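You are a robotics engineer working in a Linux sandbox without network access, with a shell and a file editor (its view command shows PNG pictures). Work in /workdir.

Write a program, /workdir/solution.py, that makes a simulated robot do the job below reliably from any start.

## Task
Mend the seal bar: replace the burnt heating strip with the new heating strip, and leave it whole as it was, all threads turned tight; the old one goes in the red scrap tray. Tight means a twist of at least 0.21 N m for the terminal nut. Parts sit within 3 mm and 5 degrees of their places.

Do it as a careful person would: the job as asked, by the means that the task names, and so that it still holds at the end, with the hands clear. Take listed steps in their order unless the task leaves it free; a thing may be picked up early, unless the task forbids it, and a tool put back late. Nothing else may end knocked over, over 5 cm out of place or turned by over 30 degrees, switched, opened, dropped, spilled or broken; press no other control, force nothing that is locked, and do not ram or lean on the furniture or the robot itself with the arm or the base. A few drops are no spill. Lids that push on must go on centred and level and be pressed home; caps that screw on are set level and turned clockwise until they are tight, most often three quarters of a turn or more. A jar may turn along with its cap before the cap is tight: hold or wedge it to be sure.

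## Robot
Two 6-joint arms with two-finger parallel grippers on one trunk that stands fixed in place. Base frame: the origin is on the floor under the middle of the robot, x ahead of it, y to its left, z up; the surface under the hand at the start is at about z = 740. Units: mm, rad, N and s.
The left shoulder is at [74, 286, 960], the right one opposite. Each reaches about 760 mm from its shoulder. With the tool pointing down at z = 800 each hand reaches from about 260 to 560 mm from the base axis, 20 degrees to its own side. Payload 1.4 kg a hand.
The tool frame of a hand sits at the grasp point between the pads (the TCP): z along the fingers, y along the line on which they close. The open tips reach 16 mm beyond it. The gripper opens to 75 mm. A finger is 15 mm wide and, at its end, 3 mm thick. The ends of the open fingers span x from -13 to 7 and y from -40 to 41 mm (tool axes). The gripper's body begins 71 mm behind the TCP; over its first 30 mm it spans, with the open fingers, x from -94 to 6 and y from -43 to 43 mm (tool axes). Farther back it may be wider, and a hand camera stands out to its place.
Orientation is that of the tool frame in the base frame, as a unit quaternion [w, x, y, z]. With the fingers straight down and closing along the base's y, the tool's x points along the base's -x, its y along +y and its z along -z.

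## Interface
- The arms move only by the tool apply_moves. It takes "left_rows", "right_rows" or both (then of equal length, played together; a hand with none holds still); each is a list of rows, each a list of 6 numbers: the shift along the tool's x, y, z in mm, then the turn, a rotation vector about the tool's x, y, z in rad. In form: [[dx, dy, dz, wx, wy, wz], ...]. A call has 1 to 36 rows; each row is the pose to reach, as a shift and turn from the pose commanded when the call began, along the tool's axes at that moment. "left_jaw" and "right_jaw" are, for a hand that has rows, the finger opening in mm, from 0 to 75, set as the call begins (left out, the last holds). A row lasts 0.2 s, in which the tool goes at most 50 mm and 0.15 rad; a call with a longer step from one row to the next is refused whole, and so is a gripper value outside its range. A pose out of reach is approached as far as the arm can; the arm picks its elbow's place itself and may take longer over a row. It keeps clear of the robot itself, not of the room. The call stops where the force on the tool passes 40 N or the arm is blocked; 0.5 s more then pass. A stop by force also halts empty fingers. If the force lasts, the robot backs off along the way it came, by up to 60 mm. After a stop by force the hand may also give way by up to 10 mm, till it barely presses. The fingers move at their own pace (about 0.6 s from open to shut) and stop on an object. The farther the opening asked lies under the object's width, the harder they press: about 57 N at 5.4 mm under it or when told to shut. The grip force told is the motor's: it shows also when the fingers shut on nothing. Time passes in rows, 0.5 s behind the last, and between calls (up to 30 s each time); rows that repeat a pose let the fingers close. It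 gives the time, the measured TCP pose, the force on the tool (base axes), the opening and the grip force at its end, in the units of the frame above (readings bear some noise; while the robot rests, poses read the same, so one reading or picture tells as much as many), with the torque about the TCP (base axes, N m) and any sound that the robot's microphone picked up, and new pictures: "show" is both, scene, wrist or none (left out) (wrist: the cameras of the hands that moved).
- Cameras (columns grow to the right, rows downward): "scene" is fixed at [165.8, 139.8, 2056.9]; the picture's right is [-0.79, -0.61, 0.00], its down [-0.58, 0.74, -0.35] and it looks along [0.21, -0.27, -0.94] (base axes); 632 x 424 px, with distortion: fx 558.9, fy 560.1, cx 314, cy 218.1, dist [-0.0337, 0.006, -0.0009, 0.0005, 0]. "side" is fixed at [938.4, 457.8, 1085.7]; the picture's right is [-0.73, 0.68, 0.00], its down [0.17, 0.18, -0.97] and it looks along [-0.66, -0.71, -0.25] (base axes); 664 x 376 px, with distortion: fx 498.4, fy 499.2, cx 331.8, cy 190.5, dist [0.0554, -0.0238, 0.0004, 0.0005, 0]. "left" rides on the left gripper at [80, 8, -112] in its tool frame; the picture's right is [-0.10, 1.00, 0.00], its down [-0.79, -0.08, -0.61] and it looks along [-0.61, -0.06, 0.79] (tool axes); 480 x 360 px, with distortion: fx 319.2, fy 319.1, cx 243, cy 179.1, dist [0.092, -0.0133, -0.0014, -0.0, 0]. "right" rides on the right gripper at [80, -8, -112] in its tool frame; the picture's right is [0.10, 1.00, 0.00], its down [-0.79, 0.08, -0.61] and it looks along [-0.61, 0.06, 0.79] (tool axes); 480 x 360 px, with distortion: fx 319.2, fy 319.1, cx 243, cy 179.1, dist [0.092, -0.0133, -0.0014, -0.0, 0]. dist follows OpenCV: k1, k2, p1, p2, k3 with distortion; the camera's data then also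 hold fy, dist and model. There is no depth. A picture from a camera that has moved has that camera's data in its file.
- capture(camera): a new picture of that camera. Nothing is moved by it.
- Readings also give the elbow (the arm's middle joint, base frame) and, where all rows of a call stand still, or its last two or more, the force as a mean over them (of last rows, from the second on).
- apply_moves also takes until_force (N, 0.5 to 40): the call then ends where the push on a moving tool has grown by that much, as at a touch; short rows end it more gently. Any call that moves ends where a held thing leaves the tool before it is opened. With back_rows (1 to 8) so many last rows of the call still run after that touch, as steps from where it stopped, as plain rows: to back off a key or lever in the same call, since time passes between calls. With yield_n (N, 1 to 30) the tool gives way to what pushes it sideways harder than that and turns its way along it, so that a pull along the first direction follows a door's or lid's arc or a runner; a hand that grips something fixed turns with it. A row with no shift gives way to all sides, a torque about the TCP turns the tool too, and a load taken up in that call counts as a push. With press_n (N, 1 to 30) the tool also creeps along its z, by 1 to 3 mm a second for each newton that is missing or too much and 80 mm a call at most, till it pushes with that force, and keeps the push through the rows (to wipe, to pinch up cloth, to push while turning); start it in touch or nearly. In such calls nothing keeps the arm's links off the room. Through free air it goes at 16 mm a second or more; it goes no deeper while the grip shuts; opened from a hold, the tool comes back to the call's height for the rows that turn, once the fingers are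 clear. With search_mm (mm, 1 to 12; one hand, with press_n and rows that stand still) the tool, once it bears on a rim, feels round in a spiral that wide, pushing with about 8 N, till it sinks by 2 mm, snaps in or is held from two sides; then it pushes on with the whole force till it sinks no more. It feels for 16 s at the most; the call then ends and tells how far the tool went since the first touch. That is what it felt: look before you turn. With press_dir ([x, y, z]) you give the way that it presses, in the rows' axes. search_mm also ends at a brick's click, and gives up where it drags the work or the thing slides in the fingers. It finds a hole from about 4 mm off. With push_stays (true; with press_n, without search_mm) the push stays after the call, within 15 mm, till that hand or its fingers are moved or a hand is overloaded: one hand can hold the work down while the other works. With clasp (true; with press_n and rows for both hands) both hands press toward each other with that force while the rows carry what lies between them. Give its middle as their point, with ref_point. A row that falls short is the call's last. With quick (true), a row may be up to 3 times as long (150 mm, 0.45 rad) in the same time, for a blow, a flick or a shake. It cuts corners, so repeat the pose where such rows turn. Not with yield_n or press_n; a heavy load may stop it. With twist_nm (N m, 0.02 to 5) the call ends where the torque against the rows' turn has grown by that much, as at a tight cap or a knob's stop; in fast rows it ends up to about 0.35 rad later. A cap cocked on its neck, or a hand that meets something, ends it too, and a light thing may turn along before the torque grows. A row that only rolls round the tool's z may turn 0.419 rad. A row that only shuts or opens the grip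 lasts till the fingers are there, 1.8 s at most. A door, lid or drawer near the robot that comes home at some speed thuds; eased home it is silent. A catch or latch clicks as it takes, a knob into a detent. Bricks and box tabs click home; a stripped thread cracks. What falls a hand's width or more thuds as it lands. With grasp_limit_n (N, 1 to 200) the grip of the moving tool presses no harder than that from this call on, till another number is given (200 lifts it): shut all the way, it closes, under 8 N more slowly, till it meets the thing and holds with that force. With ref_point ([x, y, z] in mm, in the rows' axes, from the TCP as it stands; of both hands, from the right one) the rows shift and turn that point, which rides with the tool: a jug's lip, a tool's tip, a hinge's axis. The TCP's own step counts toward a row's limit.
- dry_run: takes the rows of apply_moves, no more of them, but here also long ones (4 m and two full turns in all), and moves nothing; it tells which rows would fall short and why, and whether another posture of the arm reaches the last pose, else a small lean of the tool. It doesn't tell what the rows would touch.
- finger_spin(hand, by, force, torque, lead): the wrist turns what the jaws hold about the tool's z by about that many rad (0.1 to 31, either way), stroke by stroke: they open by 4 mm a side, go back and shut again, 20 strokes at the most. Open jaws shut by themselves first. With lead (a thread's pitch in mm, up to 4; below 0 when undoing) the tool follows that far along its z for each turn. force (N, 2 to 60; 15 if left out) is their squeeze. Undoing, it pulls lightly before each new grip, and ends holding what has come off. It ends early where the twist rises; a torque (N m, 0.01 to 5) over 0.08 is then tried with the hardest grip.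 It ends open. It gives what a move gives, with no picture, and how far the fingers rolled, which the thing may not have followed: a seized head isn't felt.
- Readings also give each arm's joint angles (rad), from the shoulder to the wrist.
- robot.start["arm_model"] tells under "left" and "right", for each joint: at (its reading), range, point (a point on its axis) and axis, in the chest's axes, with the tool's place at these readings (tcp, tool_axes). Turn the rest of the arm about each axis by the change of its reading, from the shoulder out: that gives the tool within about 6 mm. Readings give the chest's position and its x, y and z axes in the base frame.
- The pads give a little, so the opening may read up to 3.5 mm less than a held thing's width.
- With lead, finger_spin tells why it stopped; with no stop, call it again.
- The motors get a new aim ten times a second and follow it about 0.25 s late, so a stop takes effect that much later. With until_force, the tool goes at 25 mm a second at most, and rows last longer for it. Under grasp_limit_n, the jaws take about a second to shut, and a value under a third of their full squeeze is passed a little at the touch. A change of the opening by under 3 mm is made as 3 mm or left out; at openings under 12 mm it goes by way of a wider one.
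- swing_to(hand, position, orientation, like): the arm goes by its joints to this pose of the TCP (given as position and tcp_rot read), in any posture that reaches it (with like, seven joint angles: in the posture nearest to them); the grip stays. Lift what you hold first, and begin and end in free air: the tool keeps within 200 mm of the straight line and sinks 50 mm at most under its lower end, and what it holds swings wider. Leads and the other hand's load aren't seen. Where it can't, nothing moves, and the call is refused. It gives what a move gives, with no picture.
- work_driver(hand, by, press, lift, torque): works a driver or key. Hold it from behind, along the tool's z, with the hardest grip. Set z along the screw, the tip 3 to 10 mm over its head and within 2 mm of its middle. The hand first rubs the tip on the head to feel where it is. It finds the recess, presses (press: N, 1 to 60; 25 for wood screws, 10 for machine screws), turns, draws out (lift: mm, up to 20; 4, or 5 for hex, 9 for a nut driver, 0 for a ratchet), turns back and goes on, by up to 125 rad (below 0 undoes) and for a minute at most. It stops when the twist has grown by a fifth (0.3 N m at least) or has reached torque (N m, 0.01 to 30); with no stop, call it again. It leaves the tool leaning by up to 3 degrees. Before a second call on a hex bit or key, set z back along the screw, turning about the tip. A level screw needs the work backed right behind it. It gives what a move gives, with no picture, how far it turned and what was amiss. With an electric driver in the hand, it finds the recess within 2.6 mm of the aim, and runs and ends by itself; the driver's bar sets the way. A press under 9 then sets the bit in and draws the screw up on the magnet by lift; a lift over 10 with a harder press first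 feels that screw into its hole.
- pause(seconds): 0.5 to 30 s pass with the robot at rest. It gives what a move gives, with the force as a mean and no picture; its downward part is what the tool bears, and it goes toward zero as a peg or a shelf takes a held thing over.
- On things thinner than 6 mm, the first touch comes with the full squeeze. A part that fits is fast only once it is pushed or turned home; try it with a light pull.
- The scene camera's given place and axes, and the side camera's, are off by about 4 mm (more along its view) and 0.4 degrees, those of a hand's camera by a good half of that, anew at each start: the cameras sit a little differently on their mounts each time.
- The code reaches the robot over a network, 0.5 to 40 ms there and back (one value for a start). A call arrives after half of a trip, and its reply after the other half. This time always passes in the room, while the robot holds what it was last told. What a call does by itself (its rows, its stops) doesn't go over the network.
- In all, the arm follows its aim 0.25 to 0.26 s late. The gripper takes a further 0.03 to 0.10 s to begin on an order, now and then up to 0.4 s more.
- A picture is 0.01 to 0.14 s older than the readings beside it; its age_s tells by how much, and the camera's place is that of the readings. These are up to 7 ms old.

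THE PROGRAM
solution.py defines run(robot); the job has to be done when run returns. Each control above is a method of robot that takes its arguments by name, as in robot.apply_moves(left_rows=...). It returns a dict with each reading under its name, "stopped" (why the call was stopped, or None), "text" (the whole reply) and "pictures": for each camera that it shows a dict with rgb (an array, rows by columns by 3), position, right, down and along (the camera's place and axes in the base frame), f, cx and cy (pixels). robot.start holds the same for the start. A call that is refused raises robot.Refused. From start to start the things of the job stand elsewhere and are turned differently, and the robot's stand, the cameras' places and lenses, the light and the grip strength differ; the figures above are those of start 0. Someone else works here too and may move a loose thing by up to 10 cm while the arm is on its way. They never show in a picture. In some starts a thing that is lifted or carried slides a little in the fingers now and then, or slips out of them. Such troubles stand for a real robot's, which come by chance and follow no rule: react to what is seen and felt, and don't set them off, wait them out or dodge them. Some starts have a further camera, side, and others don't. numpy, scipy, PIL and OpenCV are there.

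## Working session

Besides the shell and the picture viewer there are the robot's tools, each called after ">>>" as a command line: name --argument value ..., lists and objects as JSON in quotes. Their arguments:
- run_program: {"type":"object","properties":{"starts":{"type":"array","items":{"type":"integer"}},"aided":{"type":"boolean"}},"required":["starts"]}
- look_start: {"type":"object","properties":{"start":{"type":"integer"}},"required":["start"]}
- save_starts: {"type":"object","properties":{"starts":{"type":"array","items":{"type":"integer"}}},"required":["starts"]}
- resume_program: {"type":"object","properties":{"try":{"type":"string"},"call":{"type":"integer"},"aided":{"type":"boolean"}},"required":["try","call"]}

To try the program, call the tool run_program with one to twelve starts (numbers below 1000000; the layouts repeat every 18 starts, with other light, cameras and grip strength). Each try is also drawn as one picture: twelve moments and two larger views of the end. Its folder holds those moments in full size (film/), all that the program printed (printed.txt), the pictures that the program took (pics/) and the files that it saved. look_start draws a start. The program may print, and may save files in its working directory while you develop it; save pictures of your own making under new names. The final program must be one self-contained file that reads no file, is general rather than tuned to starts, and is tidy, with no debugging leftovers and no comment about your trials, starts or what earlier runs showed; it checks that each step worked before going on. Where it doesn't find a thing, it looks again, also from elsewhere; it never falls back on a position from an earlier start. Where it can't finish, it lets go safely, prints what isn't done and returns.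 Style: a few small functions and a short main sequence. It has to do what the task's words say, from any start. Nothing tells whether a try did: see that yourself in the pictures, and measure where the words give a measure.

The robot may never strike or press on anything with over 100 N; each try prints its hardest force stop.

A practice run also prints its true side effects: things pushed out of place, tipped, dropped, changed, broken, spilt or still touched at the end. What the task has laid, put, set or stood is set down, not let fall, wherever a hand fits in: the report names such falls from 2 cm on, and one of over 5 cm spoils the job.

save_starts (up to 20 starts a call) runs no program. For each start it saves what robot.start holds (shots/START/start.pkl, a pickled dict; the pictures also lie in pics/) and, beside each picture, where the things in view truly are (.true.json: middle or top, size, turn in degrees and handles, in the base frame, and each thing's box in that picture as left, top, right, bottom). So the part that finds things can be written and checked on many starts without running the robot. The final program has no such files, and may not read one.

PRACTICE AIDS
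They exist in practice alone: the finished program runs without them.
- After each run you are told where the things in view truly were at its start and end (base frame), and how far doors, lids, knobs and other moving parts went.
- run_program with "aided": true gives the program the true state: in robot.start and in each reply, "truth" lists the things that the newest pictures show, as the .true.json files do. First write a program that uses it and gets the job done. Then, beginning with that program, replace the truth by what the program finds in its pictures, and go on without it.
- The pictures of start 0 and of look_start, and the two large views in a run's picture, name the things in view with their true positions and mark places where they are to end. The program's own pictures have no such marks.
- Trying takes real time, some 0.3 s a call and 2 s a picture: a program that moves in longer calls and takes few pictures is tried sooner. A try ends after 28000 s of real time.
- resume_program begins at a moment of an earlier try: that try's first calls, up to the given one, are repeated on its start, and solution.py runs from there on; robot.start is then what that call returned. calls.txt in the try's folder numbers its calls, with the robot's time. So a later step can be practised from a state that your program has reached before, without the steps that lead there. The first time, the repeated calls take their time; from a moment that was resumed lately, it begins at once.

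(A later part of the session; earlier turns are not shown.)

>>> run_program --starts '[140,141,142,143,144,145,149,150,154,156,157,147]' --aided true

```text
start 140: the program ran to its end; ended at 1439 s after 566 calls; force stops 0; side effects: none; picture: runs/044_start140/film.png
truly, at the start (base frame, mm): new heating strip middle [541.0, -97.0, 756.0], turned -142.0 degrees; non-stick cover middle [439.0, -64.0, 775.0], turned -135.0 degrees; end clamp middle [546.0, 42.0, 787.0], turned -135.0 degrees; end clamp middle [333.0, -171.0, 787.0], turned 45.0 degrees; terminal nut middle [551.0, 47.0, 802.0], turned -135.0 degrees; terminal nut middle [327.0, -176.0, 802.0], turned -135.0 degrees; burnt heating strip middle [439.0, -64.0, 778.0], turned -135.0 degrees; scrap top [326.0, -19.0, 744.0], turned -140.0 degrees; red scrap tray middle [326.0, -19.0, 752.0], turned -140.0 degrees; seal bar middle [439.0, -64.0, 775.0], turned -135.0 degrees; strip rest middle [557.0, -117.0, 747.0], turned -142.0 degrees; figure seven type block middle [175.0, -455.0, 761.0], turned -135.0 degrees; leaflet middle [640.0, -315.0, 873.0], turned -131.0 degrees; type tray middle [87.0, -402.0, 746.0], turned -135.0 degrees; figure four type block middle [139.0, -490.0, 761.0], turned -135.0 degrees
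truly, at the end (base frame, mm): new heating strip middle [438.0, -64.0, 778.0], turned -135.0 degrees; non-stick cover middle [438.0, -65.0, 775.0], turned -135.0 degrees; end clamp middle [544.0, 41.0, 787.0], turned -135.0 degrees; end clamp middle [332.0, -171.0, 787.0], turned 47.0 degrees; terminal nut middle [551.0, 47.0, 802.0], turned 161.0 degrees; terminal nut middle [327.0, -176.0, 802.0], turned 148.0 degrees; burnt heating strip middle [327.0, -21.0, 746.0], turned -141.0 degrees; scrap top [326.0, -19.0, 744.0], turned -140.0 degrees; figure two type block middle [93.0, -443.0, 761.0], turned -135.0 degrees; figure four type block middle [139.0, -490.0, 761.0], turned -135.0 degrees; figure eight type block middle [128.0, -408.0, 761.0], turned -135.0 degrees; slash type block middle [46.0, -397.0, 761.0], turned -135.0 degrees; figure seven type block middle [175.0, -455.0, 761.0], turned -135.0 degrees; type tray middle [87.0, -402.0, 746.0], turned -135.0 degrees; figure six type block middle [81.0, -361.0, 761.0], turned -135.0 degrees; slash type block middle [-1.0, -350.0, 761.0], turned -135.0 degrees
the end clamp is not seen at its place
the clamp has turned under the nut
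the clamp has turned under the nut

start 141: the program ran to its end; ended at 1225 s after 470 calls; force stops 0; side effects: none; picture: runs/044_start141/film.png
truly, at the start (base frame, mm): new heating strip middle [596.0, -240.0, 756.0], turned -127.0 degrees; non-stick cover middle [474.0, -171.0, 775.0], turned -135.0 degrees; end clamp middle [581.0, -64.0, 787.0], turned -135.0 degrees; end clamp middle [368.0, -277.0, 787.0], turned 45.0 degrees; terminal nut middle [586.0, -59.0, 802.0], turned -135.0 degrees; terminal nut middle [363.0, -282.0, 802.0], turned -135.0 degrees; scrap top [456.0, -1.0, 744.0], turned -130.0 degrees; seal bar middle [474.0, -171.0, 775.0], turned -135.0 degrees; red scrap tray middle [456.0, -1.0, 752.0], turned -130.0 degrees; figure eight type block middle [163.0, -514.0, 761.0], turned -135.0 degrees; figure six type block middle [117.0, -467.0, 761.0], turned -135.0 degrees; strip rest middle [616.0, -255.0, 747.0], turned -127.0 degrees; figure seven type block middle [210.0, -561.0, 761.0], turned -135.0 degrees; dash type block middle [70.0, -421.0, 761.0], turned -135.0 degrees; type tray middle [122.0, -508.0, 746.0], turned -135.0 degrees; figure two type block middle [128.0, -549.0, 761.0], turned -135.0 degrees
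truly, at the end (base frame, mm): new heating strip middle [475.0, -171.0, 778.0], turned -135.0 degrees; non-stick cover middle [474.0, -172.0, 775.0], turned -135.0 degrees; end clamp middle [582.0, -64.0, 787.0], turned -136.0 degrees; end clamp middle [368.0, -277.0, 787.0], turned 45.0 degrees; terminal nut middle [587.0, -59.0, 802.0], turned -35.0 degrees; terminal nut middle [363.0, -282.0, 802.0], turned 167.0 degrees; burnt heating strip middle [457.0, -1.0, 746.0], turned -130.0 degrees; scrap top [459.0, -3.0, 744.0], turned -129.0 degrees; slash type block middle [81.0, -503.0, 761.0], turned -135.0 degrees; figure six type block middle [117.0, -467.0, 761.0], turned -135.0 degrees; figure two type block middle [128.0, -549.0, 761.0], turned -135.0 degrees; dash type block middle [70.0, -421.0, 761.0], turned -135.0 degrees; figure eight type block middle [163.0, -514.0, 761.0], turned -135.0 degrees; type tray middle [122.0, -508.0, 746.0], turned -135.0 degrees; figure four type block middle [175.0, -596.0, 761.0], turned -135.0 degrees; figure seven type block middle [210.0, -561.0, 761.0], turned -135.0 degrees

start 142: the program ran to its end; ended at 1217 s after 466 calls; force stops 0; side effects: none; picture: runs/044_start142/film.png
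truly, at the start (base frame, mm): new heating strip middle [479.0, -227.0, 756.0], turned -141.0 degrees; non-stick cover middle [368.0, -206.0, 775.0], turned -135.0 degrees; end clamp middle [475.0, -99.0, 787.0], turned -135.0 degrees; end clamp middle [262.0, -312.0, 787.0], turned 45.0 degrees; terminal nut middle [480.0, -94.0, 802.0], turned -135.0 degrees; terminal nut middle [257.0, -318.0, 802.0], turned -135.0 degrees; scrap top [359.0, -60.0, 744.0], turned -137.0 degrees; seal bar middle [368.0, -206.0, 775.0], turned -135.0 degrees; strip rest middle [495.0, -247.0, 747.0], turned -141.0 degrees; red scrap tray middle [359.0, -60.0, 752.0], turned -137.0 degrees; leaflet middle [519.0, -480.0, 873.0], turned -136.0 degrees; figure eight type block middle [57.0, -549.0, 761.0], turned -135.0 degrees; figure six type block middle [10.0, -503.0, 761.0], turned -135.0 degrees
truly, at the end (base frame, mm): new heating strip middle [369.0, -207.0, 778.0], turned -135.0 degrees; non-stick cover middle [369.0, -207.0, 775.0], turned -135.0 degrees; end clamp middle [475.0, -101.0, 787.0], turned -137.0 degrees; end clamp middle [262.0, -313.0, 787.0], turned 44.0 degrees; terminal nut middle [480.0, -95.0, 802.0], turned 176.0 degrees; terminal nut middle [256.0, -317.0, 802.0], turned -153.0 degrees; burnt heating strip middle [359.0, -62.0, 746.0], turned -137.0 degrees; scrap top [361.0, -62.0, 744.0], turned -137.0 degrees; figure eight type block middle [57.0, -549.0, 761.0], turned -135.0 degrees; figure six type block middle [10.0, -503.0, 761.0], turned -135.0 degrees; figure seven type block middle [104.0, -596.0, 761.0], turned -135.0 degrees; figure two type block middle [22.0, -585.0, 761.0], turned -135.0 degrees; slash type block middle [-25.0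, -538.0, 761.0], turned -135.0 degrees; type tray middle [16.0, -544.0, 746.0], turned -135.0 degrees; figure four type block middle [68.0, -631.0, 761.0], turned -135.0 degrees; slash type block middle [-72.0, -491.0, 761.0], turned -135.0 degrees
the cover leaves no room for a clamp

start 143: the program ran to its end; ended at 1173 s after 451 calls; force stops 0; side effects: none; picture: runs/044_start143/film.png
truly, at the start (base frame, mm): new heating strip middle [405.0, -215.0, 756.0], turned -137.0 degrees; non-stick cover middle [368.0, -135.0, 775.0], turned -135.0 degrees; end clamp middle [475.0, -29.0, 787.0], turned -135.0 degrees; end clamp middle [262.0, -242.0, 787.0], turned 45.0 degrees; terminal nut middle [480.0, -23.0, 802.0], turned -135.0 degrees; terminal nut middle [257.0, -247.0, 802.0], turned -135.0 degrees; burnt heating strip middle [368.0, -135.0, 778.0], turned -135.0 degrees; scrap top [309.0, -32.0, 744.0], turned -131.0 degrees; seal bar middle [368.0, -135.0, 775.0], turned -135.0 degrees; strip rest middle [422.0, -233.0, 747.0], turned -137.0 degrees; red scrap tray middle [309.0, -32.0, 752.0], turned -131.0 degrees; leaflet middle [639.0, -287.0, 873.0], turned -133.0 degrees; figure eight type block middle [57.0, -479.0, 761.0], turned -135.0 degrees; figure seven type block middle [104.0, -525.0, 761.0], turned -135.0 degrees; type tray middle [16.0, -473.0, 746.0], turned -135.0 degrees
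truly, at the end (base frame, mm): new heating strip middle [368.0, -135.0, 778.0], turned -135.0 degrees; non-stick cover middle [369.0, -135.0, 775.0], turned -135.0 degrees; end clamp middle [475.0, -29.0, 787.0], turned -136.0 degrees; end clamp middle [261.0, -242.0, 787.0], turned 45.0 degrees; terminal nut middle [480.0, -24.0, 802.0], turned 171.0 degrees; terminal nut middle [256.0, -247.0, 802.0], turned 46.0 degrees; burnt heating strip middle [311.0, -33.0, 746.0], turned -132.0 degrees; scrap top [308.0, -32.0, 744.0], turned -131.0 degrees; figure eight type block middle [57.0, -479.0, 761.0], turned -135.0 degrees; figure seven type block middle [104.0, -525.0, 761.0], turned -135.0 degrees; figure two type block middle [22.0, -514.0, 761.0], turned -135.0 degrees; figure four type block middle [68.0, -561.0, 761.0], turned -135.0 degrees; slash type block middle [-25.0, -467.0, 761.0], turned -135.0 degrees; type tray middle [16.0, -473.0, 746.0], turned -135.0 degrees; frame nut middle [-155.0, -460.0, 748.0], turned 45.0 degrees; type holder middle [-169.0, -658.0, 761.0], turned -135.0 degrees
stopped in row 6 (right hand): the held thing left the tool; the commanded pose is now the measured one

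start 144: the program ran to its end; ended at 1209 s after 450 calls; force stops 0; side effects: none; picture: runs/044_start144/film.png
truly, at the start (base frame, mm): new heating strip middle [526.0, -239.0, 756.0], turned -132.0 degrees; non-stick cover middle [439.0, -206.0, 775.0], turned -135.0 degrees; end clamp middle [546.0, -99.0, 787.0], turned -135.0 degrees; end clamp middle [333.0, -312.0, 787.0], turned 45.0 degrees; terminal nut middle [551.0, -94.0, 802.0], turned -135.0 degrees; terminal nut middle [327.0, -318.0, 802.0], turned -135.0 degrees; scrap top [377.0, -72.0, 744.0], turned -139.0 degrees; seal bar middle [439.0, -206.0, 775.0], turned -135.0 degrees; red scrap tray middle [377.0, -72.0, 752.0], turned -139.0 degrees; strip rest middle [544.0, -256.0, 747.0], turned -132.0 degrees; figure six type block middle [81.0, -503.0, 761.0], turned -135.0 degrees; leaflet middle [582.0, -495.0, 873.0], turned -142.0 degrees; figure eight type block middle [128.0, -549.0, 761.0], turned -135.0 degrees; figure seven type block middle [175.0, -596.0, 761.0], turned -135.0 degrees; type tray middle [87.0, -544.0, 746.0], turned -135.0 degrees; slash type block middle [46.0, -538.0, 761.0], turned -135.0 degrees
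truly, at the end (base frame, mm): new heating strip middle [439.0, -205.0, 778.0], turned -135.0 degrees; non-stick cover middle [438.0, -206.0, 775.0], turned -135.0 degrees; end clamp middle [547.0, -100.0, 787.0], turned -135.0 degrees; end clamp middle [333.0, -313.0, 787.0], turned 44.0 degrees; terminal nut middle [552.0, -94.0, 802.0], turned 149.0 degrees; terminal nut middle [327.0, -317.0, 802.0], turned 146.0 degrees; burnt heating strip middle [379.0, -70.0, 746.0], turned -139.0 degrees; scrap top [380.0, -70.0, 744.0], turned -139.0 degrees; figure six type block middle [81.0, -503.0, 761.0], turned -135.0 degrees; dash type block middle [35.0, -456.0, 761.0], turned -135.0 degrees; slash type block middle [46.0, -538.0, 761.0], turned -135.0 degrees; slash type block middle [-1.0, -491.0, 761.0], turned -135.0 degrees; figure eight type block middle [128.0, -549.0, 761.0], turned -135.0 degrees; figure two type block middle [93.0, -585.0, 761.0], turned -135.0 degrees; type tray middle [87.0, -544.0, 746.0], turned -135.0 degrees; figure seven type block middle [175.0, -596.0, 761.0], turned -135.0 degrees

start 145: the program ran to its end; ended at 1341 s after 521 calls; force stops 0; side effects: none; picture: runs/044_start145/film.png
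truly, at the start (base frame, mm): new heating strip middle [451.0, -179.0, 756.0], turned -130.0 degrees; non-stick cover middle [439.0, -64.0, 775.0], turned -135.0 degrees; end clamp middle [546.0, 42.0, 787.0], turned -135.0 degrees; end clamp middle [333.0, -171.0, 787.0], turned 45.0 degrees; terminal nut middle [551.0, 47.0, 802.0], turned -135.0 degrees; terminal nut middle [327.0, -176.0, 802.0], turned -135.0 degrees; scrap top [342.0, 28.0, 744.0], turned -135.0 degrees; red scrap tray middle [342.0, 28.0, 752.0], turned -135.0 degrees; strip rest middle [470.0, -195.0, 747.0], turned -130.0 degrees; seal bar middle [439.0, -64.0, 775.0], turned -135.0 degrees; leaflet middle [641.0, -307.0, 873.0], turned -131.0 degrees; figure seven type block middle [175.0, -455.0, 761.0], turned -135.0 degrees; type tray middle [87.0, -402.0, 746.0], turned -135.0 degrees; figure four type block middle [139.0, -490.0, 761.0], turned -135.0 degrees
truly, at the end (base frame, mm): new heating strip middle [439.0, -65.0, 778.0], turned -135.0 degrees; non-stick cover middle [438.0, -66.0, 775.0], turned -135.0 degrees; end clamp middle [546.0, 42.0, 787.0], turned -134.0 degrees; end clamp middle [332.0, -172.0, 787.0], turned 47.0 degrees; terminal nut middle [551.0, 47.0, 802.0], turned 145.0 degrees; terminal nut middle [327.0, -177.0, 802.0], turned 155.0 degrees; burnt heating strip middle [345.0, 30.0, 746.0], turned -136.0 degrees; scrap top [341.0, 29.0, 744.0], turned -136.0 degrees; figure four type block middle [139.0, -490.0, 761.0], turned -135.0 degrees; figure seven type block middle [175.0, -455.0, 761.0], turned -135.0 degrees; type tray middle [87.0, -402.0, 746.0], turned -135.0 degrees; type holder middle [-98.0, -588.0, 761.0], turned -135.0 degrees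; clamp frame middle [4.0, -690.0, 750.0], turned -135.0 degrees; red scrap tray middle [341.0, 29.0, 752.0], turned -136.0 degrees; leaflet middle [145.0, -831.0, 873.0], turned -135.0 degrees
stopped in row 5 (left hand): the held thing left the tool; the commanded pose is now the measured one
the end clamp does not go down
the end clamp is not seen at its place

start 149: the program ran to its end; ended at 1254 s after 460 calls; force stops 0; side effects: none; picture: runs/044_start149/film.png
truly, at the start (base frame, mm): new heating strip middle [436.0, 104.0, 756.0], turned -92.0 degrees; non-stick cover middle [356.0, 115.0, 775.0], turned -90.0 degrees; end clamp middle [356.0, 265.0, 787.0], turned -90.0 degrees; end clamp middle [356.0, -35.0, 787.0], turned 90.0 degrees; terminal nut middle [356.0, 273.0, 802.0], turned -90.0 degrees; terminal nut middle [356.0, -43.0, 802.0], turned -90.0 degrees; burnt heating strip middle [356.0, 115.0, 778.0], turned -90.0 degrees; scrap top [238.0, -4.0, 744.0], turned -79.0 degrees; figure six type block middle [313.0, -348.0, 761.0], turned -90.0 degrees; slash type block middle [313.0, -398.0, 761.0], turned -90.0 degrees; slash type block middle [247.0, -398.0, 761.0], turned -90.0 degrees; dash type block middle [247.0, -348.0, 761.0], turned -90.0 degrees; figure two type block middle [379.0, -398.0, 761.0], turned -90.0 degrees; figure eight type block middle [379.0, -348.0, 761.0], turned -90.0 degrees; type tray middle [346.0, -373.0, 746.0], turned -90.0 degrees; figure four type block middle [445.0, -398.0, 761.0], turned -90.0 degrees
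truly, at the end (base frame, mm): new heating strip middle [356.0, 115.0, 778.0], turned -90.0 degrees; non-stick cover middle [356.0, 114.0, 775.0], turned -90.0 degrees; end clamp middle [357.0, 266.0, 787.0], turned -91.0 degrees; end clamp middle [355.0, -36.0, 787.0], turned 90.0 degrees; terminal nut middle [356.0, 273.0, 802.0], turned -146.0 degrees; terminal nut middle [355.0, -43.0, 802.0], turned -163.0 degrees; burnt heating strip middle [245.0, -2.0, 746.0], turned -80.0 degrees; scrap top [240.0, 4.0, 744.0], turned -79.0 degrees; frame nut middle [216.0, -485.0, 748.0], turned 90.0 degrees; slash type block middle [247.0, -398.0, 761.0], turned -90.0 degrees; dash type block middle [247.0, -348.0, 761.0], turned -90.0 degrees; seal bar middle [356.0, 115.0, 775.0], turned -90.0 degrees; slash type block middle [313.0, -398.0, 761.0], turned -90.0 degrees; figure six type block middle [313.0, -348.0, 761.0], turned -90.0 degrees; type tray middle [346.0, -373.0, 746.0], turned -90.0 degrees; type holder middle [346.0, -635.0, 761.0], turned -90.0 degrees

start 150: the program ran to its end; ended at 1354 s after 571 calls; force stops 0; side effects: none; picture: runs/044_start150/film.png
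truly, at the start (base frame, mm): new heating strip middle [537.0, -245.0, 756.0], turned -132.0 degrees; non-stick cover middle [510.0, -135.0, 775.0], turned -135.0 degrees; end clamp middle [616.0, -29.0, 787.0], turned -135.0 degrees; end clamp middle [403.0, -242.0, 787.0], turned 45.0 degrees; terminal nut middle [622.0, -23.0, 802.0], turned -135.0 degrees; terminal nut middle [398.0, -247.0, 802.0], turned -135.0 degrees; burnt heating strip middle [510.0, -135.0, 778.0], turned -135.0 degrees; scrap top [457.0, 7.0, 744.0], turned -137.0 degrees; figure seven type block middle [245.0, -525.0, 761.0], turned -135.0 degrees; figure eight type block middle [199.0, -479.0, 761.0], turned -135.0 degrees; figure four type block middle [210.0, -561.0, 761.0], turned -135.0 degrees; figure two type block middle [163.0, -514.0, 761.0], turned -135.0 degrees; figure six type block middle [152.0, -432.0, 761.0], turned -135.0 degrees; type tray middle [158.0, -473.0, 746.0], turned -135.0 degrees; slash type block middle [117.0, -467.0, 761.0], turned -135.0 degrees; dash type block middle [105.0, -385.0, 761.0], turned -135.0 degrees
truly, at the end (base frame, mm): new heating strip middle [510.0, -134.0, 778.0], turned -135.0 degrees; non-stick cover middle [510.0, -135.0, 775.0], turned -135.0 degrees; end clamp middle [616.0, -29.0, 787.0], turned -135.0 degrees; end clamp middle [404.0, -241.0, 787.0], turned 45.0 degrees; terminal nut middle [622.0, -23.0, 802.0], turned 68.0 degrees; terminal nut middle [398.0, -246.0, 802.0], turned 174.0 degrees; burnt heating strip middle [459.0, 6.0, 746.0], turned -137.0 degrees; scrap top [459.0, 7.0, 744.0], turned -137.0 degrees; slash type block middle [117.0, -467.0, 761.0], turned -135.0 degrees; figure two type block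 middle [163.0, -514.0, 761.0], turned -135.0 degrees; figure six type block middle [152.0, -432.0, 761.0], turned -135.0 degrees; dash type block middle [105.0, -385.0, 761.0], turned -135.0 degrees; figure eight type block middle [199.0, -479.0, 761.0], turned -135.0 degrees; type tray middle [158.0, -473.0, 746.0], turned -135.0 degrees; figure four type block middle [210.0, -561.0, 761.0], turned -135.0 degrees; figure seven type block middle [245.0, -525.0, 761.0], turned -135.0 degrees
the clamp has turned under the nut

start 154: the program ran to its end; ended at 1370 s after 510 calls; force stops 0; side effects: none; picture: runs/044_start154/film.png
truly, at the start (base frame, mm): new heating strip middle [484.0, 62.0, 756.0], turned -90.0 degrees; non-stick cover middle [406.0, -35.0, 775.0], turned -90.0 degrees; end clamp middle [406.0, 116.0, 787.0], turned -90.0 degrees; end clamp middle [406.0, -185.0, 787.0], turned 90.0 degrees; terminal nut middle [406.0, 123.0, 802.0], turned -90.0 degrees; terminal nut middle [406.0, -193.0, 802.0], turned -90.0 degrees; scrap top [296.0, -75.0, 744.0], turned -90.0 degrees; red scrap tray middle [296.0, -75.0, 752.0], turned -90.0 degrees; seal bar middle [406.0, -35.0, 775.0], turned -90.0 degrees; strip rest middle [509.0, 61.0, 747.0], turned -90.0 degrees; leaflet middle [721.0, -131.0, 873.0], turned -95.0 degrees; dash type block middle [297.0, -498.0, 761.0], turned -90.0 degrees; figure six type block middle [363.0, -498.0, 761.0], turned -90.0 degrees; figure eight type block middle [429.0, -498.0, 761.0], turned -90.0 degrees
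truly, at the end (base frame, mm): new heating strip middle [405.0, -35.0, 778.0], turned -90.0 degrees; non-stick cover middle [406.0, -35.0, 775.0], turned -90.0 degrees; end clamp middle [406.0, 117.0, 787.0], turned -91.0 degrees; end clamp middle [405.0, -186.0, 787.0], turned 88.0 degrees; terminal nut middle [406.0, 124.0, 802.0], turned -153.0 degrees; terminal nut middle [406.0, -192.0, 802.0], turned -51.0 degrees; burnt heating strip middle [295.0, -75.0, 746.0], turned -90.0 degrees; scrap top [296.0, -75.0, 744.0], turned -90.0 degrees; dash type block middle [297.0, -498.0, 761.0], turned -90.0 degrees; slash type block middle [297.0, -548.0, 761.0], turned -90.0 degrees; frame nut middle [266.0, -635.0, 748.0], turned 90.0 degrees; figure six type block middle [363.0, -498.0, 761.0], turned -90.0 degrees; slash type block middle [363.0, -548.0, 761.0], turned -90.0 degrees; type tray middle [396.0, -523.0, 746.0], turned -90.0 degrees; figure eight type block middle [429.0, -498.0, 761.0], turned -90.0 degrees; figure two type block middle [429.0, -548.0, 761.0], turned -90.0 degrees
the nut has not come up
stopped in row 5 (right hand): the held thing left the tool; the commanded pose is now the measured one

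start 156: the program ran to its end; ended at 1420 s after 556 calls; force stops 0; side effects: none; picture: runs/044_start156/film.png
truly, at the start (base frame, mm): new heating strip middle [603.0, 47.0, 756.0], turned -78.0 degrees; non-stick cover middle [506.0, -35.0, 775.0], turned -90.0 degrees; end clamp middle [506.0, 115.0, 787.0], turned -90.0 degrees; end clamp middle [506.0, -185.0, 787.0], turned 90.0 degrees; terminal nut middle [506.0, 123.0, 802.0], turned -90.0 degrees; terminal nut middle [506.0, -193.0, 802.0], turned -90.0 degrees; scrap top [370.0, -81.0, 744.0], turned -90.0 degrees; dash type block middle [397.0, -498.0, 761.0], turned -90.0 degrees; slash type block middle [397.0, -548.0, 761.0], turned -90.0 degrees; figure six type block middle [463.0, -498.0, 761.0], turned -90.0 degrees; slash type block middle [463.0, -548.0, 761.0], turned -90.0 degrees; frame nut middle [366.0, -635.0, 748.0], turned 90.0 degrees; type tray middle [496.0, -523.0, 746.0], turned -90.0 degrees; figure eight type block middle [529.0, -498.0, 761.0], turned -90.0 degrees; figure two type block middle [529.0, -548.0, 761.0], turned -90.0 degrees; figure seven type block middle [595.0, -498.0, 761.0], turned -90.0 degrees
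truly, at the end (base frame, mm): new heating strip middle [505.0, -35.0, 778.0], turned -90.0 degrees; non-stick cover middle [505.0, -37.0, 775.0], turned -90.0 degrees; end clamp middle [506.0, 116.0, 787.0], turned -89.0 degrees; end clamp middle [506.0, -186.0, 787.0], turned 90.0 degrees; terminal nut middle [506.0, 123.0, 802.0], turned -146.0 degrees; terminal nut middle [506.0, -193.0, 802.0], turned -148.0 degrees; burnt heating strip middle [371.0, -84.0, 746.0], turned -91.0 degrees; scrap top [374.0, -80.0, 744.0], turned -90.0 degrees; dash type block middle [397.0, -498.0, 761.0], turned -90.0 degrees; slash type block middle [397.0, -548.0, 761.0], turned -90.0 degrees; frame nut middle [366.0, -635.0, 748.0], turned 90.0 degrees; figure six type block middle [463.0, -498.0, 761.0], turned -90.0 degrees; slash type block middle [463.0, -548.0, 761.0], turned -90.0 degrees
the clamp has turned under the nut
the clamp has turned under the nut

start 157: the program ran to its end; ended at 1247 s after 472 calls; force stops 0; side effects: none; picture: runs/044_start157/film.png
truly, at the start (base frame, mm): new heating strip middle [494.0, -194.0, 756.0], turned -137.0 degrees; non-stick cover middle [439.0, -135.0, 775.0], turned -135.0 degrees; end clamp middle [546.0, -29.0, 787.0], turned -135.0 degrees; end clamp middle [333.0, -242.0, 787.0], turned 45.0 degrees; terminal nut middle [551.0, -23.0, 802.0], turned -135.0 degrees; terminal nut middle [327.0, -247.0, 802.0], turned -135.0 degrees; scrap top [316.0, -110.0, 744.0], turned -131.0 degrees; red scrap tray middle [316.0, -110.0, 752.0], turned -131.0 degrees; seal bar middle [439.0, -135.0, 775.0], turned -135.0 degrees; strip rest middle [511.0, -213.0, 747.0], turned -137.0 degrees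; figure six type block middle [81.0, -432.0, 761.0], turned -135.0 degrees; figure eight type block middle [128.0, -479.0, 761.0], turned -135.0 degrees; figure seven type block middle [175.0, -525.0, 761.0], turned -135.0 degrees; leaflet middle [601.0, -418.0, 873.0], turned -125.0 degrees; type tray middle [87.0, -473.0, 746.0], turned -135.0 degrees; figure two type block middle [93.0, -514.0, 761.0], turned -135.0 degrees
truly, at the end (base frame, mm): new heating strip middle [440.0, -135.0, 778.0], turned -135.0 degrees; non-stick cover middle [439.0, -136.0, 775.0], turned -135.0 degrees; end clamp middle [546.0, -28.0, 787.0], turned -134.0 degrees; end clamp middle [332.0, -241.0, 787.0], turned 45.0 degrees; terminal nut middle [551.0, -23.0, 802.0], turned 144.0 degrees; terminal nut middle [327.0, -246.0, 802.0], turned 169.0 degrees; burnt heating strip middle [318.0, -108.0, 746.0], turned -131.0 degrees; scrap top [316.0, -110.0, 744.0], turned -131.0 degrees; figure two type block middle [93.0, -514.0, 761.0], turned -135.0 degrees; figure eight type block middle [128.0, -479.0, 761.0], turned -135.0 degrees; slash type block middle [46.0, -467.0, 761.0], turned -135.0 degrees; figure six type block middle [81.0, -432.0, 761.0], turned -135.0 degrees; figure four type block middle [139.0, -561.0, 761.0], turned -135.0 degrees; type tray middle [87.0, -473.0, 746.0], turned -135.0 degrees; figure seven type block middle [175.0, -525.0, 761.0], turned -135.0 degrees; type holder middle [-98.0, -658.0, 761.0], turned -135.0 degrees
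the end clamp is not seen at its place

start 147: the program ran to its end; ended at 760 s after 305 calls; force stops 0; side effects: none; picture: runs/044_start147/film.png
truly, at the start (base frame, mm): new heating strip middle [423.0, -275.0, 756.0], turned -139.0 degrees; non-stick cover middle [368.0, -206.0, 775.0], turned -135.0 degrees; end clamp middle [475.0, -99.0, 787.0], turned -135.0 degrees; end clamp middle [262.0, -312.0, 787.0], turned 45.0 degrees; terminal nut middle [480.0, -94.0, 802.0], turned -135.0 degrees; terminal nut middle [257.0, -318.0, 802.0], turned -135.0 degrees; burnt heating strip middle [368.0, -206.0, 778.0], turned -135.0 degrees; scrap top [294.0, -117.0, 744.0], turned -142.0 degrees; seal bar middle [368.0, -206.0, 775.0], turned -135.0 degrees; red scrap tray middle [294.0, -117.0, 752.0], turned -142.0 degrees; strip rest middle [440.0, -294.0, 747.0], turned -139.0 degrees; leaflet middle [584.0, -421.0, 873.0], turned -137.0 degrees; figure six type block middle [10.0, -503.0, 761.0], turned -135.0 degrees; figure eight type block middle [57.0, -549.0, 761.0], turned -135.0 degrees; figure seven type block middle [104.0, -596.0, 761.0], turned -135.0 degrees; type tray middle [16.0, -544.0, 746.0], turned -135.0 degrees
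truly, at the end (base frame, mm): new heating strip middle [369.0, -205.0, 778.0], turned -135.0 degrees; non-stick cover middle [369.0, -207.0, 775.0], turned -135.0 degrees; end clamp middle [476.0, -99.0, 787.0], turned -135.0 degrees; end clamp middle [195.0, -497.0, 747.0], turned -83.0 degrees; terminal nut middle [515.0, -14.0, 748.0], turned 166.0 degrees; terminal nut middle [274.0, -459.0, 748.0], turned 136.0 degrees; burnt heating strip middle [295.0, -117.0, 746.0], turned -142.0 degrees; scrap top [292.0, -115.0, 744.0], turned -142.0 degrees; figure seven type block middle [104.0, -596.0, 761.0], turned -135.0 degrees; figure eight type block middle [57.0, -549.0, 761.0], turned -135.0 degrees; figure six type block middle [10.0, -503.0, 761.0], turned -135.0 degrees; strip rest middle [440.0, -294.0, 747.0], turned -139.0 degrees; type tray middle [16.0, -544.0, 746.0], turned -135.0 degrees; figure four type block middle [68.0, -631.0, 761.0], turned -135.0 degrees; figure two type block middle [22.0, -585.0, 761.0], turned -135.0 degrees; seal bar middle [368.0, -205.0, 775.0], turned -135.0 degrees
the end clamp is not seen at its place
neither arm can move the end clamp
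neither arm can move the end clamp
neither arm can move the end clamp
neither arm can move the end clamp
neither arm can move the end clamp
neither arm can move the end clamp
neither arm can move the end clamp
FAILED Mishap('giving up after 8 attempts')
```

```bash
cd /workdir; for d in runs/044_*; do echo $d; awk '/^STEP/{k=$2} /MISHAP/{print k,$0}' $d/dbg.txt | cut -c1-170 | head -5; done; cat dev/brief.sh; grep -n "^STEP" runs/044_start147/dbg.txt
```

```text
runs/044_start140
9   MISHAP 266 the end clamp is not seen at its place pin<look<approach
12   MISHAP 393 the clamp has turned under the nut tighten<persist
12   MISHAP 440 the clamp has turned under the nut tighten<persist
runs/044_start141
runs/044_start142
8   MISHAP 256 the cover leaves no room for a clamp thread<transfer<refit<persist
runs/044_start143
13   MISHAP 373 stopped in row 6 (right hand): the held thing left the tool; the commanded pose is now the measured one move<rise<take
runs/044_start144
runs/044_start145
1   MISHAP 64 stopped in row 5 (left hand): the held thing left the tool; the commanded pose is now the measured one move<rise<take
9   MISHAP 303 the end clamp does not go down descend<thread<transfer<refit<persist
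9   MISHAP 317 the end clamp is not seen at its place pin<look<approach
runs/044_start147
10   MISHAP 288 the end clamp is not seen at its place pin<look<approach
10   MISHAP 298 neither arm can move the end clamp plan<refit<persist
10   MISHAP 298 neither arm can move the end clamp plan<transfer<lay<refit<persist
10   MISHAP 300 neither arm can move the end clamp plan<refit<persist
10   MISHAP 300 neither arm can move the end clamp plan<transfer<lay<refit<persist
runs/044_start149
runs/044_start150
12   MISHAP 456 the clamp has turned under the nut tighten<persist
runs/044_start154
1   MISHAP 52 the nut has not come up unscrew<take_off<persist
1   MISHAP 87 stopped in row 5 (right hand): the held thing left the tool; the commanded pose is now the measured one move<goto<put
runs/044_start156
12   MISHAP 396 the clamp has turned under the nut tighten<persist
14   MISHAP 513 the clamp has turned under the nut tighten<persist
runs/044_start157
10   MISHAP 298 the end clamp is not seen at its place pin<look<approach
#!/bin/bash
# brief.sh RUN from_call to_call [width]
awk -v a=$2 -v b=$3 '{for(i=2;i<=2;i++) if($i~/^[0-9]+$/ && $1!="STEP") n=$i} n>=a&&n<=b' /workdir/runs/$1/dbg.txt | grep -v -E '^  (!!|truth)' | sed -E -e 's/ \| jig [0-9./]+ arm\(([^|]*)\|[^)]*\)/ J(\1)/; s/ \| seal bar [^|]*//; s/; the commanded pose is now the measured one//; s/\(the readings are from after the stop\)//' -e "s/\('[a-z -]+', /(/g; s/\.0([],)])/\1/g; s/, /,/g; s/ +/ /g" | cut -c1-${4:-200}
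1:STEP 0 find the parts n=0 t=0
7:STEP 1 take off a nut n=3 t=0
63:STEP 2 take off a nut n=68 t=0
117:STEP 3 take off a clamp n=131 t=0
129:STEP 4 take off a clamp n=148 t=0
141:STEP 5 take off the cover n=165 t=0
153:STEP 6 scrap the burnt strip n=182 t=0
166:STEP 7 fit the new strip n=202 t=0
188:STEP 8 put the cover back n=227 t=0
214:STEP 9 put a clamp back n=253 t=0
243:STEP 10 put a clamp back n=283 t=0
```

```bash
cd /workdir; awk '/^STEP 4/,/^STEP 5/' runs/044_start147/dbg.txt | cut -c1-260; awk '/^STEP 10/,/^STEP 11/' runs/044_start147/dbg.txt | cut -c1-260 | head -40
```

```text
STEP 4 take off a clamp n=148 t=0
  plan 1.4s right lean 0 grip [ 0.8  0.  16.7] to [ 270. -520.  740.] -67
  look 151  | jig 0.88/0.84 arm(-0.4 -0.2 -0.1|0.1 0.1 -0.2) | seal bar 0.63 0.4 -0.3 0.0 -0.2° | end clamp 0.85 0.1 0.1 0.0 -0.0°
  look 153  | jig 0.78/0.78 arm(0.1 -0.3 -0.2|-0.0 -0.0 -0.0) | seal bar 0.77 -0.7 1.1 0.0 0.3° | end clamp 0.84 0.2 0.2 0.0 -0.0°
    move 154 r (0.1 0.1 -0.0|0.0 -0.1 0.1) F [ 0.9 -1.5  0.1] M 0.05 jaw 42.5
    move 155 r  F [ 0.3 -0.7  2. ] M 0.05 jaw 25.4
    move 156 r (0.3 0.5 0.2|-0.3 -0.3 0.0) F [-0.7  0.  -1.3] M 0.00 jaw 25.4
  look 157  | jig 0.81/0.87 arm(0.0 0.9 -0.0|-0.0 -0.0 0.2) | seal bar 0.81 -0.5 0.5 0.0 0.2° | load 0.70(0.6 -0.0 0.6|-0.0 0.1 -0.0) at [-155.9    1.2   89.6]
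  look 160  | load 0.81(0.6 -0.0 0.5|-0.0 -0.0 -0.0)
    move 162 r (1.0 -0.9 3.6|-0.0 -0.1 -0.0) F [0.1 0.5 4.4] M 0.00 jaw 25.4
  look 165  | end clamp 0.76 0.9 -1.2 0.0 0.2°
  truth [('new heati', [423.0, -275.0, 756.0], -139.0, 0), ('non-stick', [367.0, -205.0, 775.0], -135.0, 0), ('end clamp', [565.0, -103.0, 747.0], -157.0, 0), ('end clamp', [277.0, -527.0, 747.0], -67.0, 0), ('terminal ', [515.0, -14.0, 748.0], 166.0, 0), ('te
STEP 5 take off the cover n=165 t=0
STEP 10 put a clamp back n=283 t=0
  plan 0.3s right lean 0 grip [ 0.8  0.  16.7] to [ 253.8 -316.7  780. ] 45
  plan 0.2s right lean 0 grip [ 0.8  0.  16.7] to [ 253.8 -316.7  780. ] 45
  look 286  | end clamp 0.75 0.5 0.4 0.0 -0.0°
  MISHAP 288 the end clamp is not seen at its place pin<look<approach
  look 288 
    move 289 r  F [ 0.4 -1.7  1.5] M 0.01 jaw 45.2
  changes 292 end clamp 0.85 [ 192. -484.] -80 | 0.68 [ 192. -514.] 85 | 0.49 [ 219. -499.] -173 | 0.42 [ 165. -499.] 6
  look 295 
  pin 295  | end clamp 0.88 -1.4 -2.4 -0.0 0.8° [ 187.3 -490.1  740. ] yaw -84 z-axis [  0   0 100]   {U88 L34 R35 D64 E29} [('end clamp', [476.0, -99.0, 787.0], -135.0, 0), ('end clamp', [195.0, -497.0, 747.0], -83.0, 0)]
  look 298 
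  pin 298  | end clamp 0.88 -1.2 -2.1 -0.0 0.3° [ 189.2 -489.6  740. ] yaw -84 z-axis [  0   0 100]   {U87 L33 R38 D63 E28} [('end clamp', [476.0, -99.0, 787.0], -135.0, 0), ('end clamp', [195.0, -497.0, 747.0], -83.0, 0)]
  MISHAP 298 neither arm can move the end clamp plan<refit<persist
  plan 0.1s right lean 0 grip [ 0.8  0.  16.7] to [ 253.8 -316.7  780. ] 45
  MISHAP 298 neither arm can move the end clamp plan<transfer<lay<refit<persist
    move 299 r  F [0.7 1.7 0.6] M -0.05 jaw 45.2
  MISHAP 300 neither arm can move the end clamp plan<refit<persist
  plan 0.4s right lean 0 grip [ 0.8  0.  16.7] to [ 253.8 -316.7  780. ] 45
  MISHAP 300 neither arm can move the end clamp plan<transfer<lay<refit<persist
    move 301 r  F [ 1.6 -0.5 -0.7] M -0.01 jaw 45.2
  MISHAP 301 neither arm can move the end clamp plan<refit<persist
  plan 0.3s right lean 0 grip [ 0.8  0.  16.7] to [ 253.8 -316.7  780. ] 45
  MISHAP 301 neither arm can move the end clamp plan<transfer<lay<refit<persist
    move 302 r  F [ 0.2  0.9 -0.9] M 0.02 jaw 45.2
  MISHAP 302 neither arm can move the end clamp plan<refit<persist
  plan 0.3s right lean 0 grip [ 0.8  0.  16.7] to [ 253.8 -316.7  780. ] 45
  MISHAP 302 neither arm can move the end clamp plan<transfer<lay<refit<persist
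    move 303 r  F [0.9 0.4 0. ] M 0.02 jaw 45.2
  MISHAP 303 neither arm can move the end clamp plan<refit<persist
  plan 0.6s right lean 0 grip [ 0.8  0.  16.7] to [ 253.8 -316.7  780. ] 45
  MISHAP 303 neither arm can move the end clamp plan<transfer<lay<refit<persist
    move 304 r  F [ 0.3  0.  -1.3] M -0.02 jaw 45.2
  MISHAP 304 neither arm can move the end clamp plan<refit<persist
  plan 0.2s right lean 0 grip [ 0.8  0.  16.7] to [ 253.8 -316.7  780. ] 45
  MISHAP 304 neither arm can move the end clamp plan<transfer<lay<refit<persist
    move 305 r  F [ 0.2  0.6 -1.4] M -0.02 jaw 45.2
  MISHAP 305 neither arm can move the end clamp plan<refit<persist
  plan 0.2s right lean 0 grip [ 0.8  0.  16.7] to [ 253.8 -316.7  780. ] 45
  MISHAP 305 neither arm can move the end clamp plan<transfer<lay<refit<persist
  MISHAP 305 giving up after 8 attempts persist
```

View /workdir/runs/044_start147/film.png

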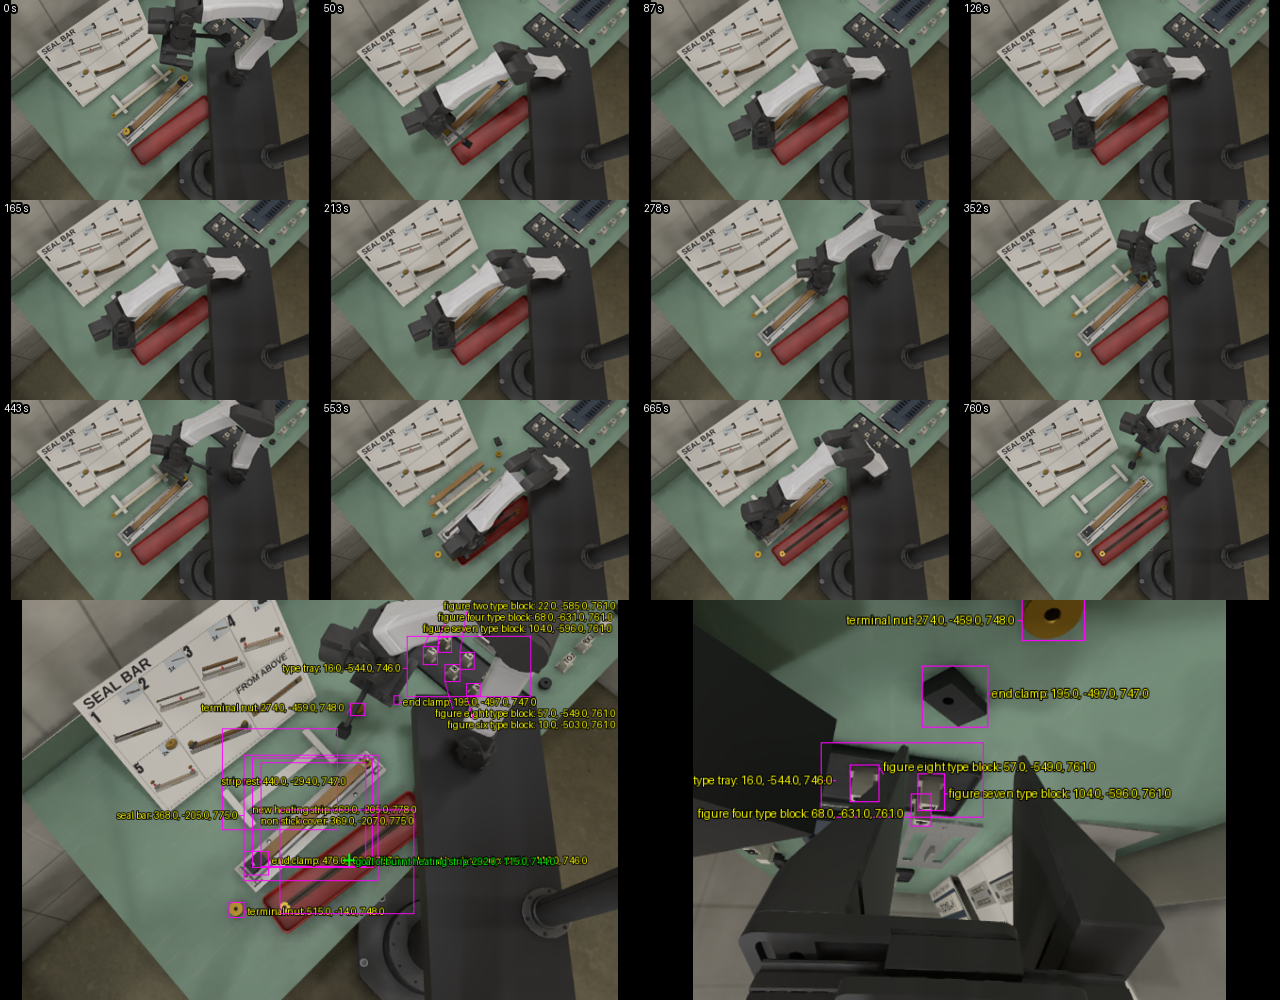

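```bash
cd /workdir; ls runs/044_start147/pics | grep scene; dev/brief.sh 044_start140 260 285 230; echo; dev/brief.sh 044_start157 292 315 230; echo; dev/brief.sh 044_start145 285 345 230
```

```text
000_scene.json
000_scene.png
003_scene.json
003_scene.png
237_scene.json
237_scene.png
331_scene.json
331_scene.png
 look 262 J(0.3 -0.4 -0)
 far end 0.75 [0.7 0.1 0.5]
STEP 9 put a clamp back n=262 t=0
 plan 0.4s right lean 38 grip [ 8.8 -0. 15.3] to [547.5 52.9 780. ] -134
 plan 0.4s right lean 38 grip [ 8.8 -0. 15.3] to [547.5 52.9 780. ] -134
 look 264 | end clamp 0.83 0.2 1.2 0.0 0.3°
 MISHAP 266 the end clamp is not seen at its place pin<look<approach
 look 266 | end clamp 0.00
 move 267 r F [ 0.3 -0.9 0.9] M -0.02 jaw 44.9
 changes 270 end clamp 0.80 [ 414. -199.] 178 | 0.60 [ 384. -199.] 6 | 0.52 [ 159. -508.] 178 | 0.51 [ 102. -463.] -173
 look 273 J(2.4 0.8 -0)
 pin 273 | end clamp 0.88 0.1 -0.5 0.0 0.3° [ 416.5 -199.8 740. ] yaw 176 z-axis [ 0 0 100] {U88 L43 R38 D71 E29} [([410,-203,747],175,0),([337,-311,747],0,0)]
 look 276 J(1.9 0.2 1.7)
 pin 276 | end clamp 0.88 -0.1 -1.3 0.0 -0.6° [ 416. -199.8 740. ] yaw 175 z-axis [ 0 0 100] {U89 L37 R42 D70 E30} [([410,-203,747],175,0),([337,-311,747],0,0)]
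 plan 0.2s right lean 38 grip [ 8.8 -0. 15.3] to [547.1 53. 780. ] -134
 plan 0.1s right lean 38 grip [ 8.8 -0. 15.3] to [547.1 53. 780. ] -134
 look 281 J(1.4 -1.7 1) | end clamp 0.85 0.2 -0.5 0.0 0.3°
 look 283 | jig 0.41/0.44/0.24 unclear | end clamp 0.78 1.2 -0.7 -0.0 -0.4°
 move 284 r (-0.2 -0.2 -0.0|-0.0 0.0 -0.1) F [-1.8 0.2 5.4] M 0.01 jaw 41.9
 move 285 r F [-0.9 -0.1 4. ] M 0.00 jaw 25.3

 look 293 J(-0.1 -0.2 -0.8)| end clamp 0.75 0.0 0.0 0.0 -0.0°
STEP 10 put a clamp back n=293 t=0
 plan 0.4s right lean 0 grip [ 0.8 0. 16.7] to [ 329.4 -252.5 780. ] 45
 plan 0.3s right lean 0 grip [ 0.8 0. 16.7] to [ 329.4 -252.5 780. ] 45
 look 296 | end clamp 0.75 -0.2 -0.0 0.0 -0.3°
 MISHAP 298 the end clamp is not seen at its place pin<look<approach
 look 298 | end clamp 0.02
 move 299 r F [-0.6 -0.7 1.5] M 0.02 jaw 45.2
 changes 302 end clamp 0.88 [ 258. -454.] -51 | 0.66 [ 276. -478.] 128 | 0.47 [ 297. -136.] 56 | 0.44 [ 243. -481.] 35
 look 305 
 pin 305 | end clamp 0.90 -0.0 -0.2 0.0 0.6° [ 255.6 -463.8 740. ] yaw -54 z-axis [ 0 0 100] {U90 L36 R30 D69 E27} [([547,-29,787],-135,0),([262,-460,747],-54,0)]
 look 308 
 pin 308 | end clamp 0.86 0.0 -0.1 0.0 -0.2° [ 255.8 -463.7 740. ] yaw -54 z-axis [ 0 0 100] {U86 L33 R33 D70 E27} [([547,-29,787],-135,0),([262,-460,747],-54,0)]
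 plan 0.6s right lean 0 grip [ 0.8 0. 16.7] to [ 329.4 -252.5 780. ] 45
 plan 0.7s right lean 0 grip [ 0.8 0. 16.7] to [ 329.4 -252.5 780. ] 45
 look 311 | end clamp 0.80 2.0 2.5 0.0 0.1°
 look 313 | end clamp 0.73 -0.1 -0.7 0.0 -0.0°
 move 314 r (-0.0 -0.2 0.8|-0.2 -0.3 -0.1) F [-0.6 -0.5 3.1] M -0.01 jaw 42.4
 move 315 r F [-0.4 0.7 2.5] M -0.04 jaw 25.2

 look 285 J(-0.2 -0.3 -0.7)| load 0.47/0.68(-4.0 0.1 -2.9|0.1 -9.8 -0) at [159. 1.3 97.1]
 look 287 J(0.3 -0.6 0.3)| load 0.62/0.70(-0.1 0.1 0.0|-0.0 -0.1 -0) at [157.1 -1. 71.1]
 at [-5.9 -5.9 3.4] 
 at [-1.9 2.8 -7.5] 
 at [-2.7 -1.2 -0.4] 
 at [-1.6 2. -0.6] 
 at [-2.2 -1.3 -0.7] 
 at [-1.8 2. -0.9] 
 at [-2.4 -1.1 -0.9] 
 at [-1.9 -1.5 -1.7] 
 at [-1.6 1.8 -1.3] 
 at [-2.4 -1.6 -1.2] 
 at [-1.2 2.4 -2.5] 
 at [-1.8 -0.8 -2.3] 
 at [-2. -1.5 0.4] 
 at [-1.1 3.4 -3.5] 
 move 302 r (-1.0 2.1 13.6|0.2 -0.1 0.2) F [-3.6 -2.2 4.2] M -0.02 jaw 25.5
 held 303 | load 0.50/0.71(3.0 0.1 3.6|0.1 8.3 0.1)
 at [-2.3 0.4 5.3] 
 MISHAP 303 the end clamp does not go down descend<thread<transfer<refit<persist
 look 307 | load 0.56/0.84(0.0 0.0 0.2|0.1 -4.5 -0.1)
 move 309 r (1.5 2.6 3.9|0.3 -0.7 0.2) F [-1.6 -1.6 3.3] M 0.00 jaw 25.5
 look 312 | end clamp 0.68 3.1 2.2 0.0 -0.1°
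 plan 0.1s right lean 45 grip [ 9.9 -0. 14.9] to [550.9 47. 780. ] -135
 plan 0.1s right lean 45 grip [ 9.9 -0. 14.9] to [550.9 47. 780. ] -135
 look 315 J(0.1 -0.7 -0.4) | end clamp 0.76 -1.4 -0.6 0.0 0.5°
 MISHAP 317 the end clamp is not seen at its place pin<look<approach
 look 317 | end clamp 0.05
 move 318 r F [ 0.3 -0.8 -0.5] M 0.00 jaw 45.5
 changes 321 end clamp 0.79 [543. -55.] -173 | 0.50 [513. -58.] 6 | 0.42 [333. 17.] -151 | 0.41 [540. -85.] 85
 fingers 0.87 (0.1 0.0 -0.1|-0.0 -0.0 0)
 look 324 J(2.8 10.9 -4.8)
 look 326 J(2.4 -0.8 3)
 pin 326 | end clamp 0.71 0.2 -0.4 0.0 0.8° [543.6 -54.5 740. ] yaw -163 z-axis [ 0 0 100] {U71 L33 R31 D67 E23} [([537,-56,747],-163,0),([273,-242,747],68,0),([4,-690,750],-135,0)]
 look 329 J(0.3 -2.1 -1.6)
 pin 329 | end clamp 0.78 0.2 -0.7 0.0 -0.7° [543.7 -53.7 740. ] yaw -163 z-axis [ 0 0 100] {U78 L47 R51 D70 E20} [([537,-56,747],-163,0),([273,-242,747],68,0),([4,-690,750],-135,0)]
 plan 0.1s right lean 30 grip [ 7.6 -0. 15.7] to [551.1 47.3 780. ] -135
 plan 0.2s right lean 30 grip [ 7.6 -0. 15.7] to [551.1 47.3 780. ] -135
 fingers 0.85 (0.2 -0.0 -0.5|-0.0 -0.0 0)
 look 334 J(-2.5 0.4 1.2)
 look 336 J(0.0 -1.3 -4.5)| end clamp 0.56 0.4 -1.3 0.0 -0.0°
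 look 338 J(-1.1 1.1 -1.4)| end clamp 0.70 -0.0 -0.0 0.0 -0.0°
 move 339 r (0.9 -1.0 -0.3|-0.2 -0.0 -0.1) F [-0.8 -0.6 1.6] M 0.00 jaw 42.5
 move 340 r F [0.3 0.6 1.3] M 0.04 jaw 25.5
 move 341 r (1.0 -0.5 0.0|0.2 -0.1 0.2) F [ 1.1 0.1 -1.9] M 0.03 jaw 25.5
 look 342 J(0.1 -1.4 -0.4)| load 0.55/0.82(-0.7 0.1 3.4|-0.1 1.0 0.2)
 look 344 J(-0.2 -1.2 0.1)| load 0.63/0.71(-0.0 0.0 -0.1|-0.1 -0.2 0) at [158.8 2.1 93.6]
```

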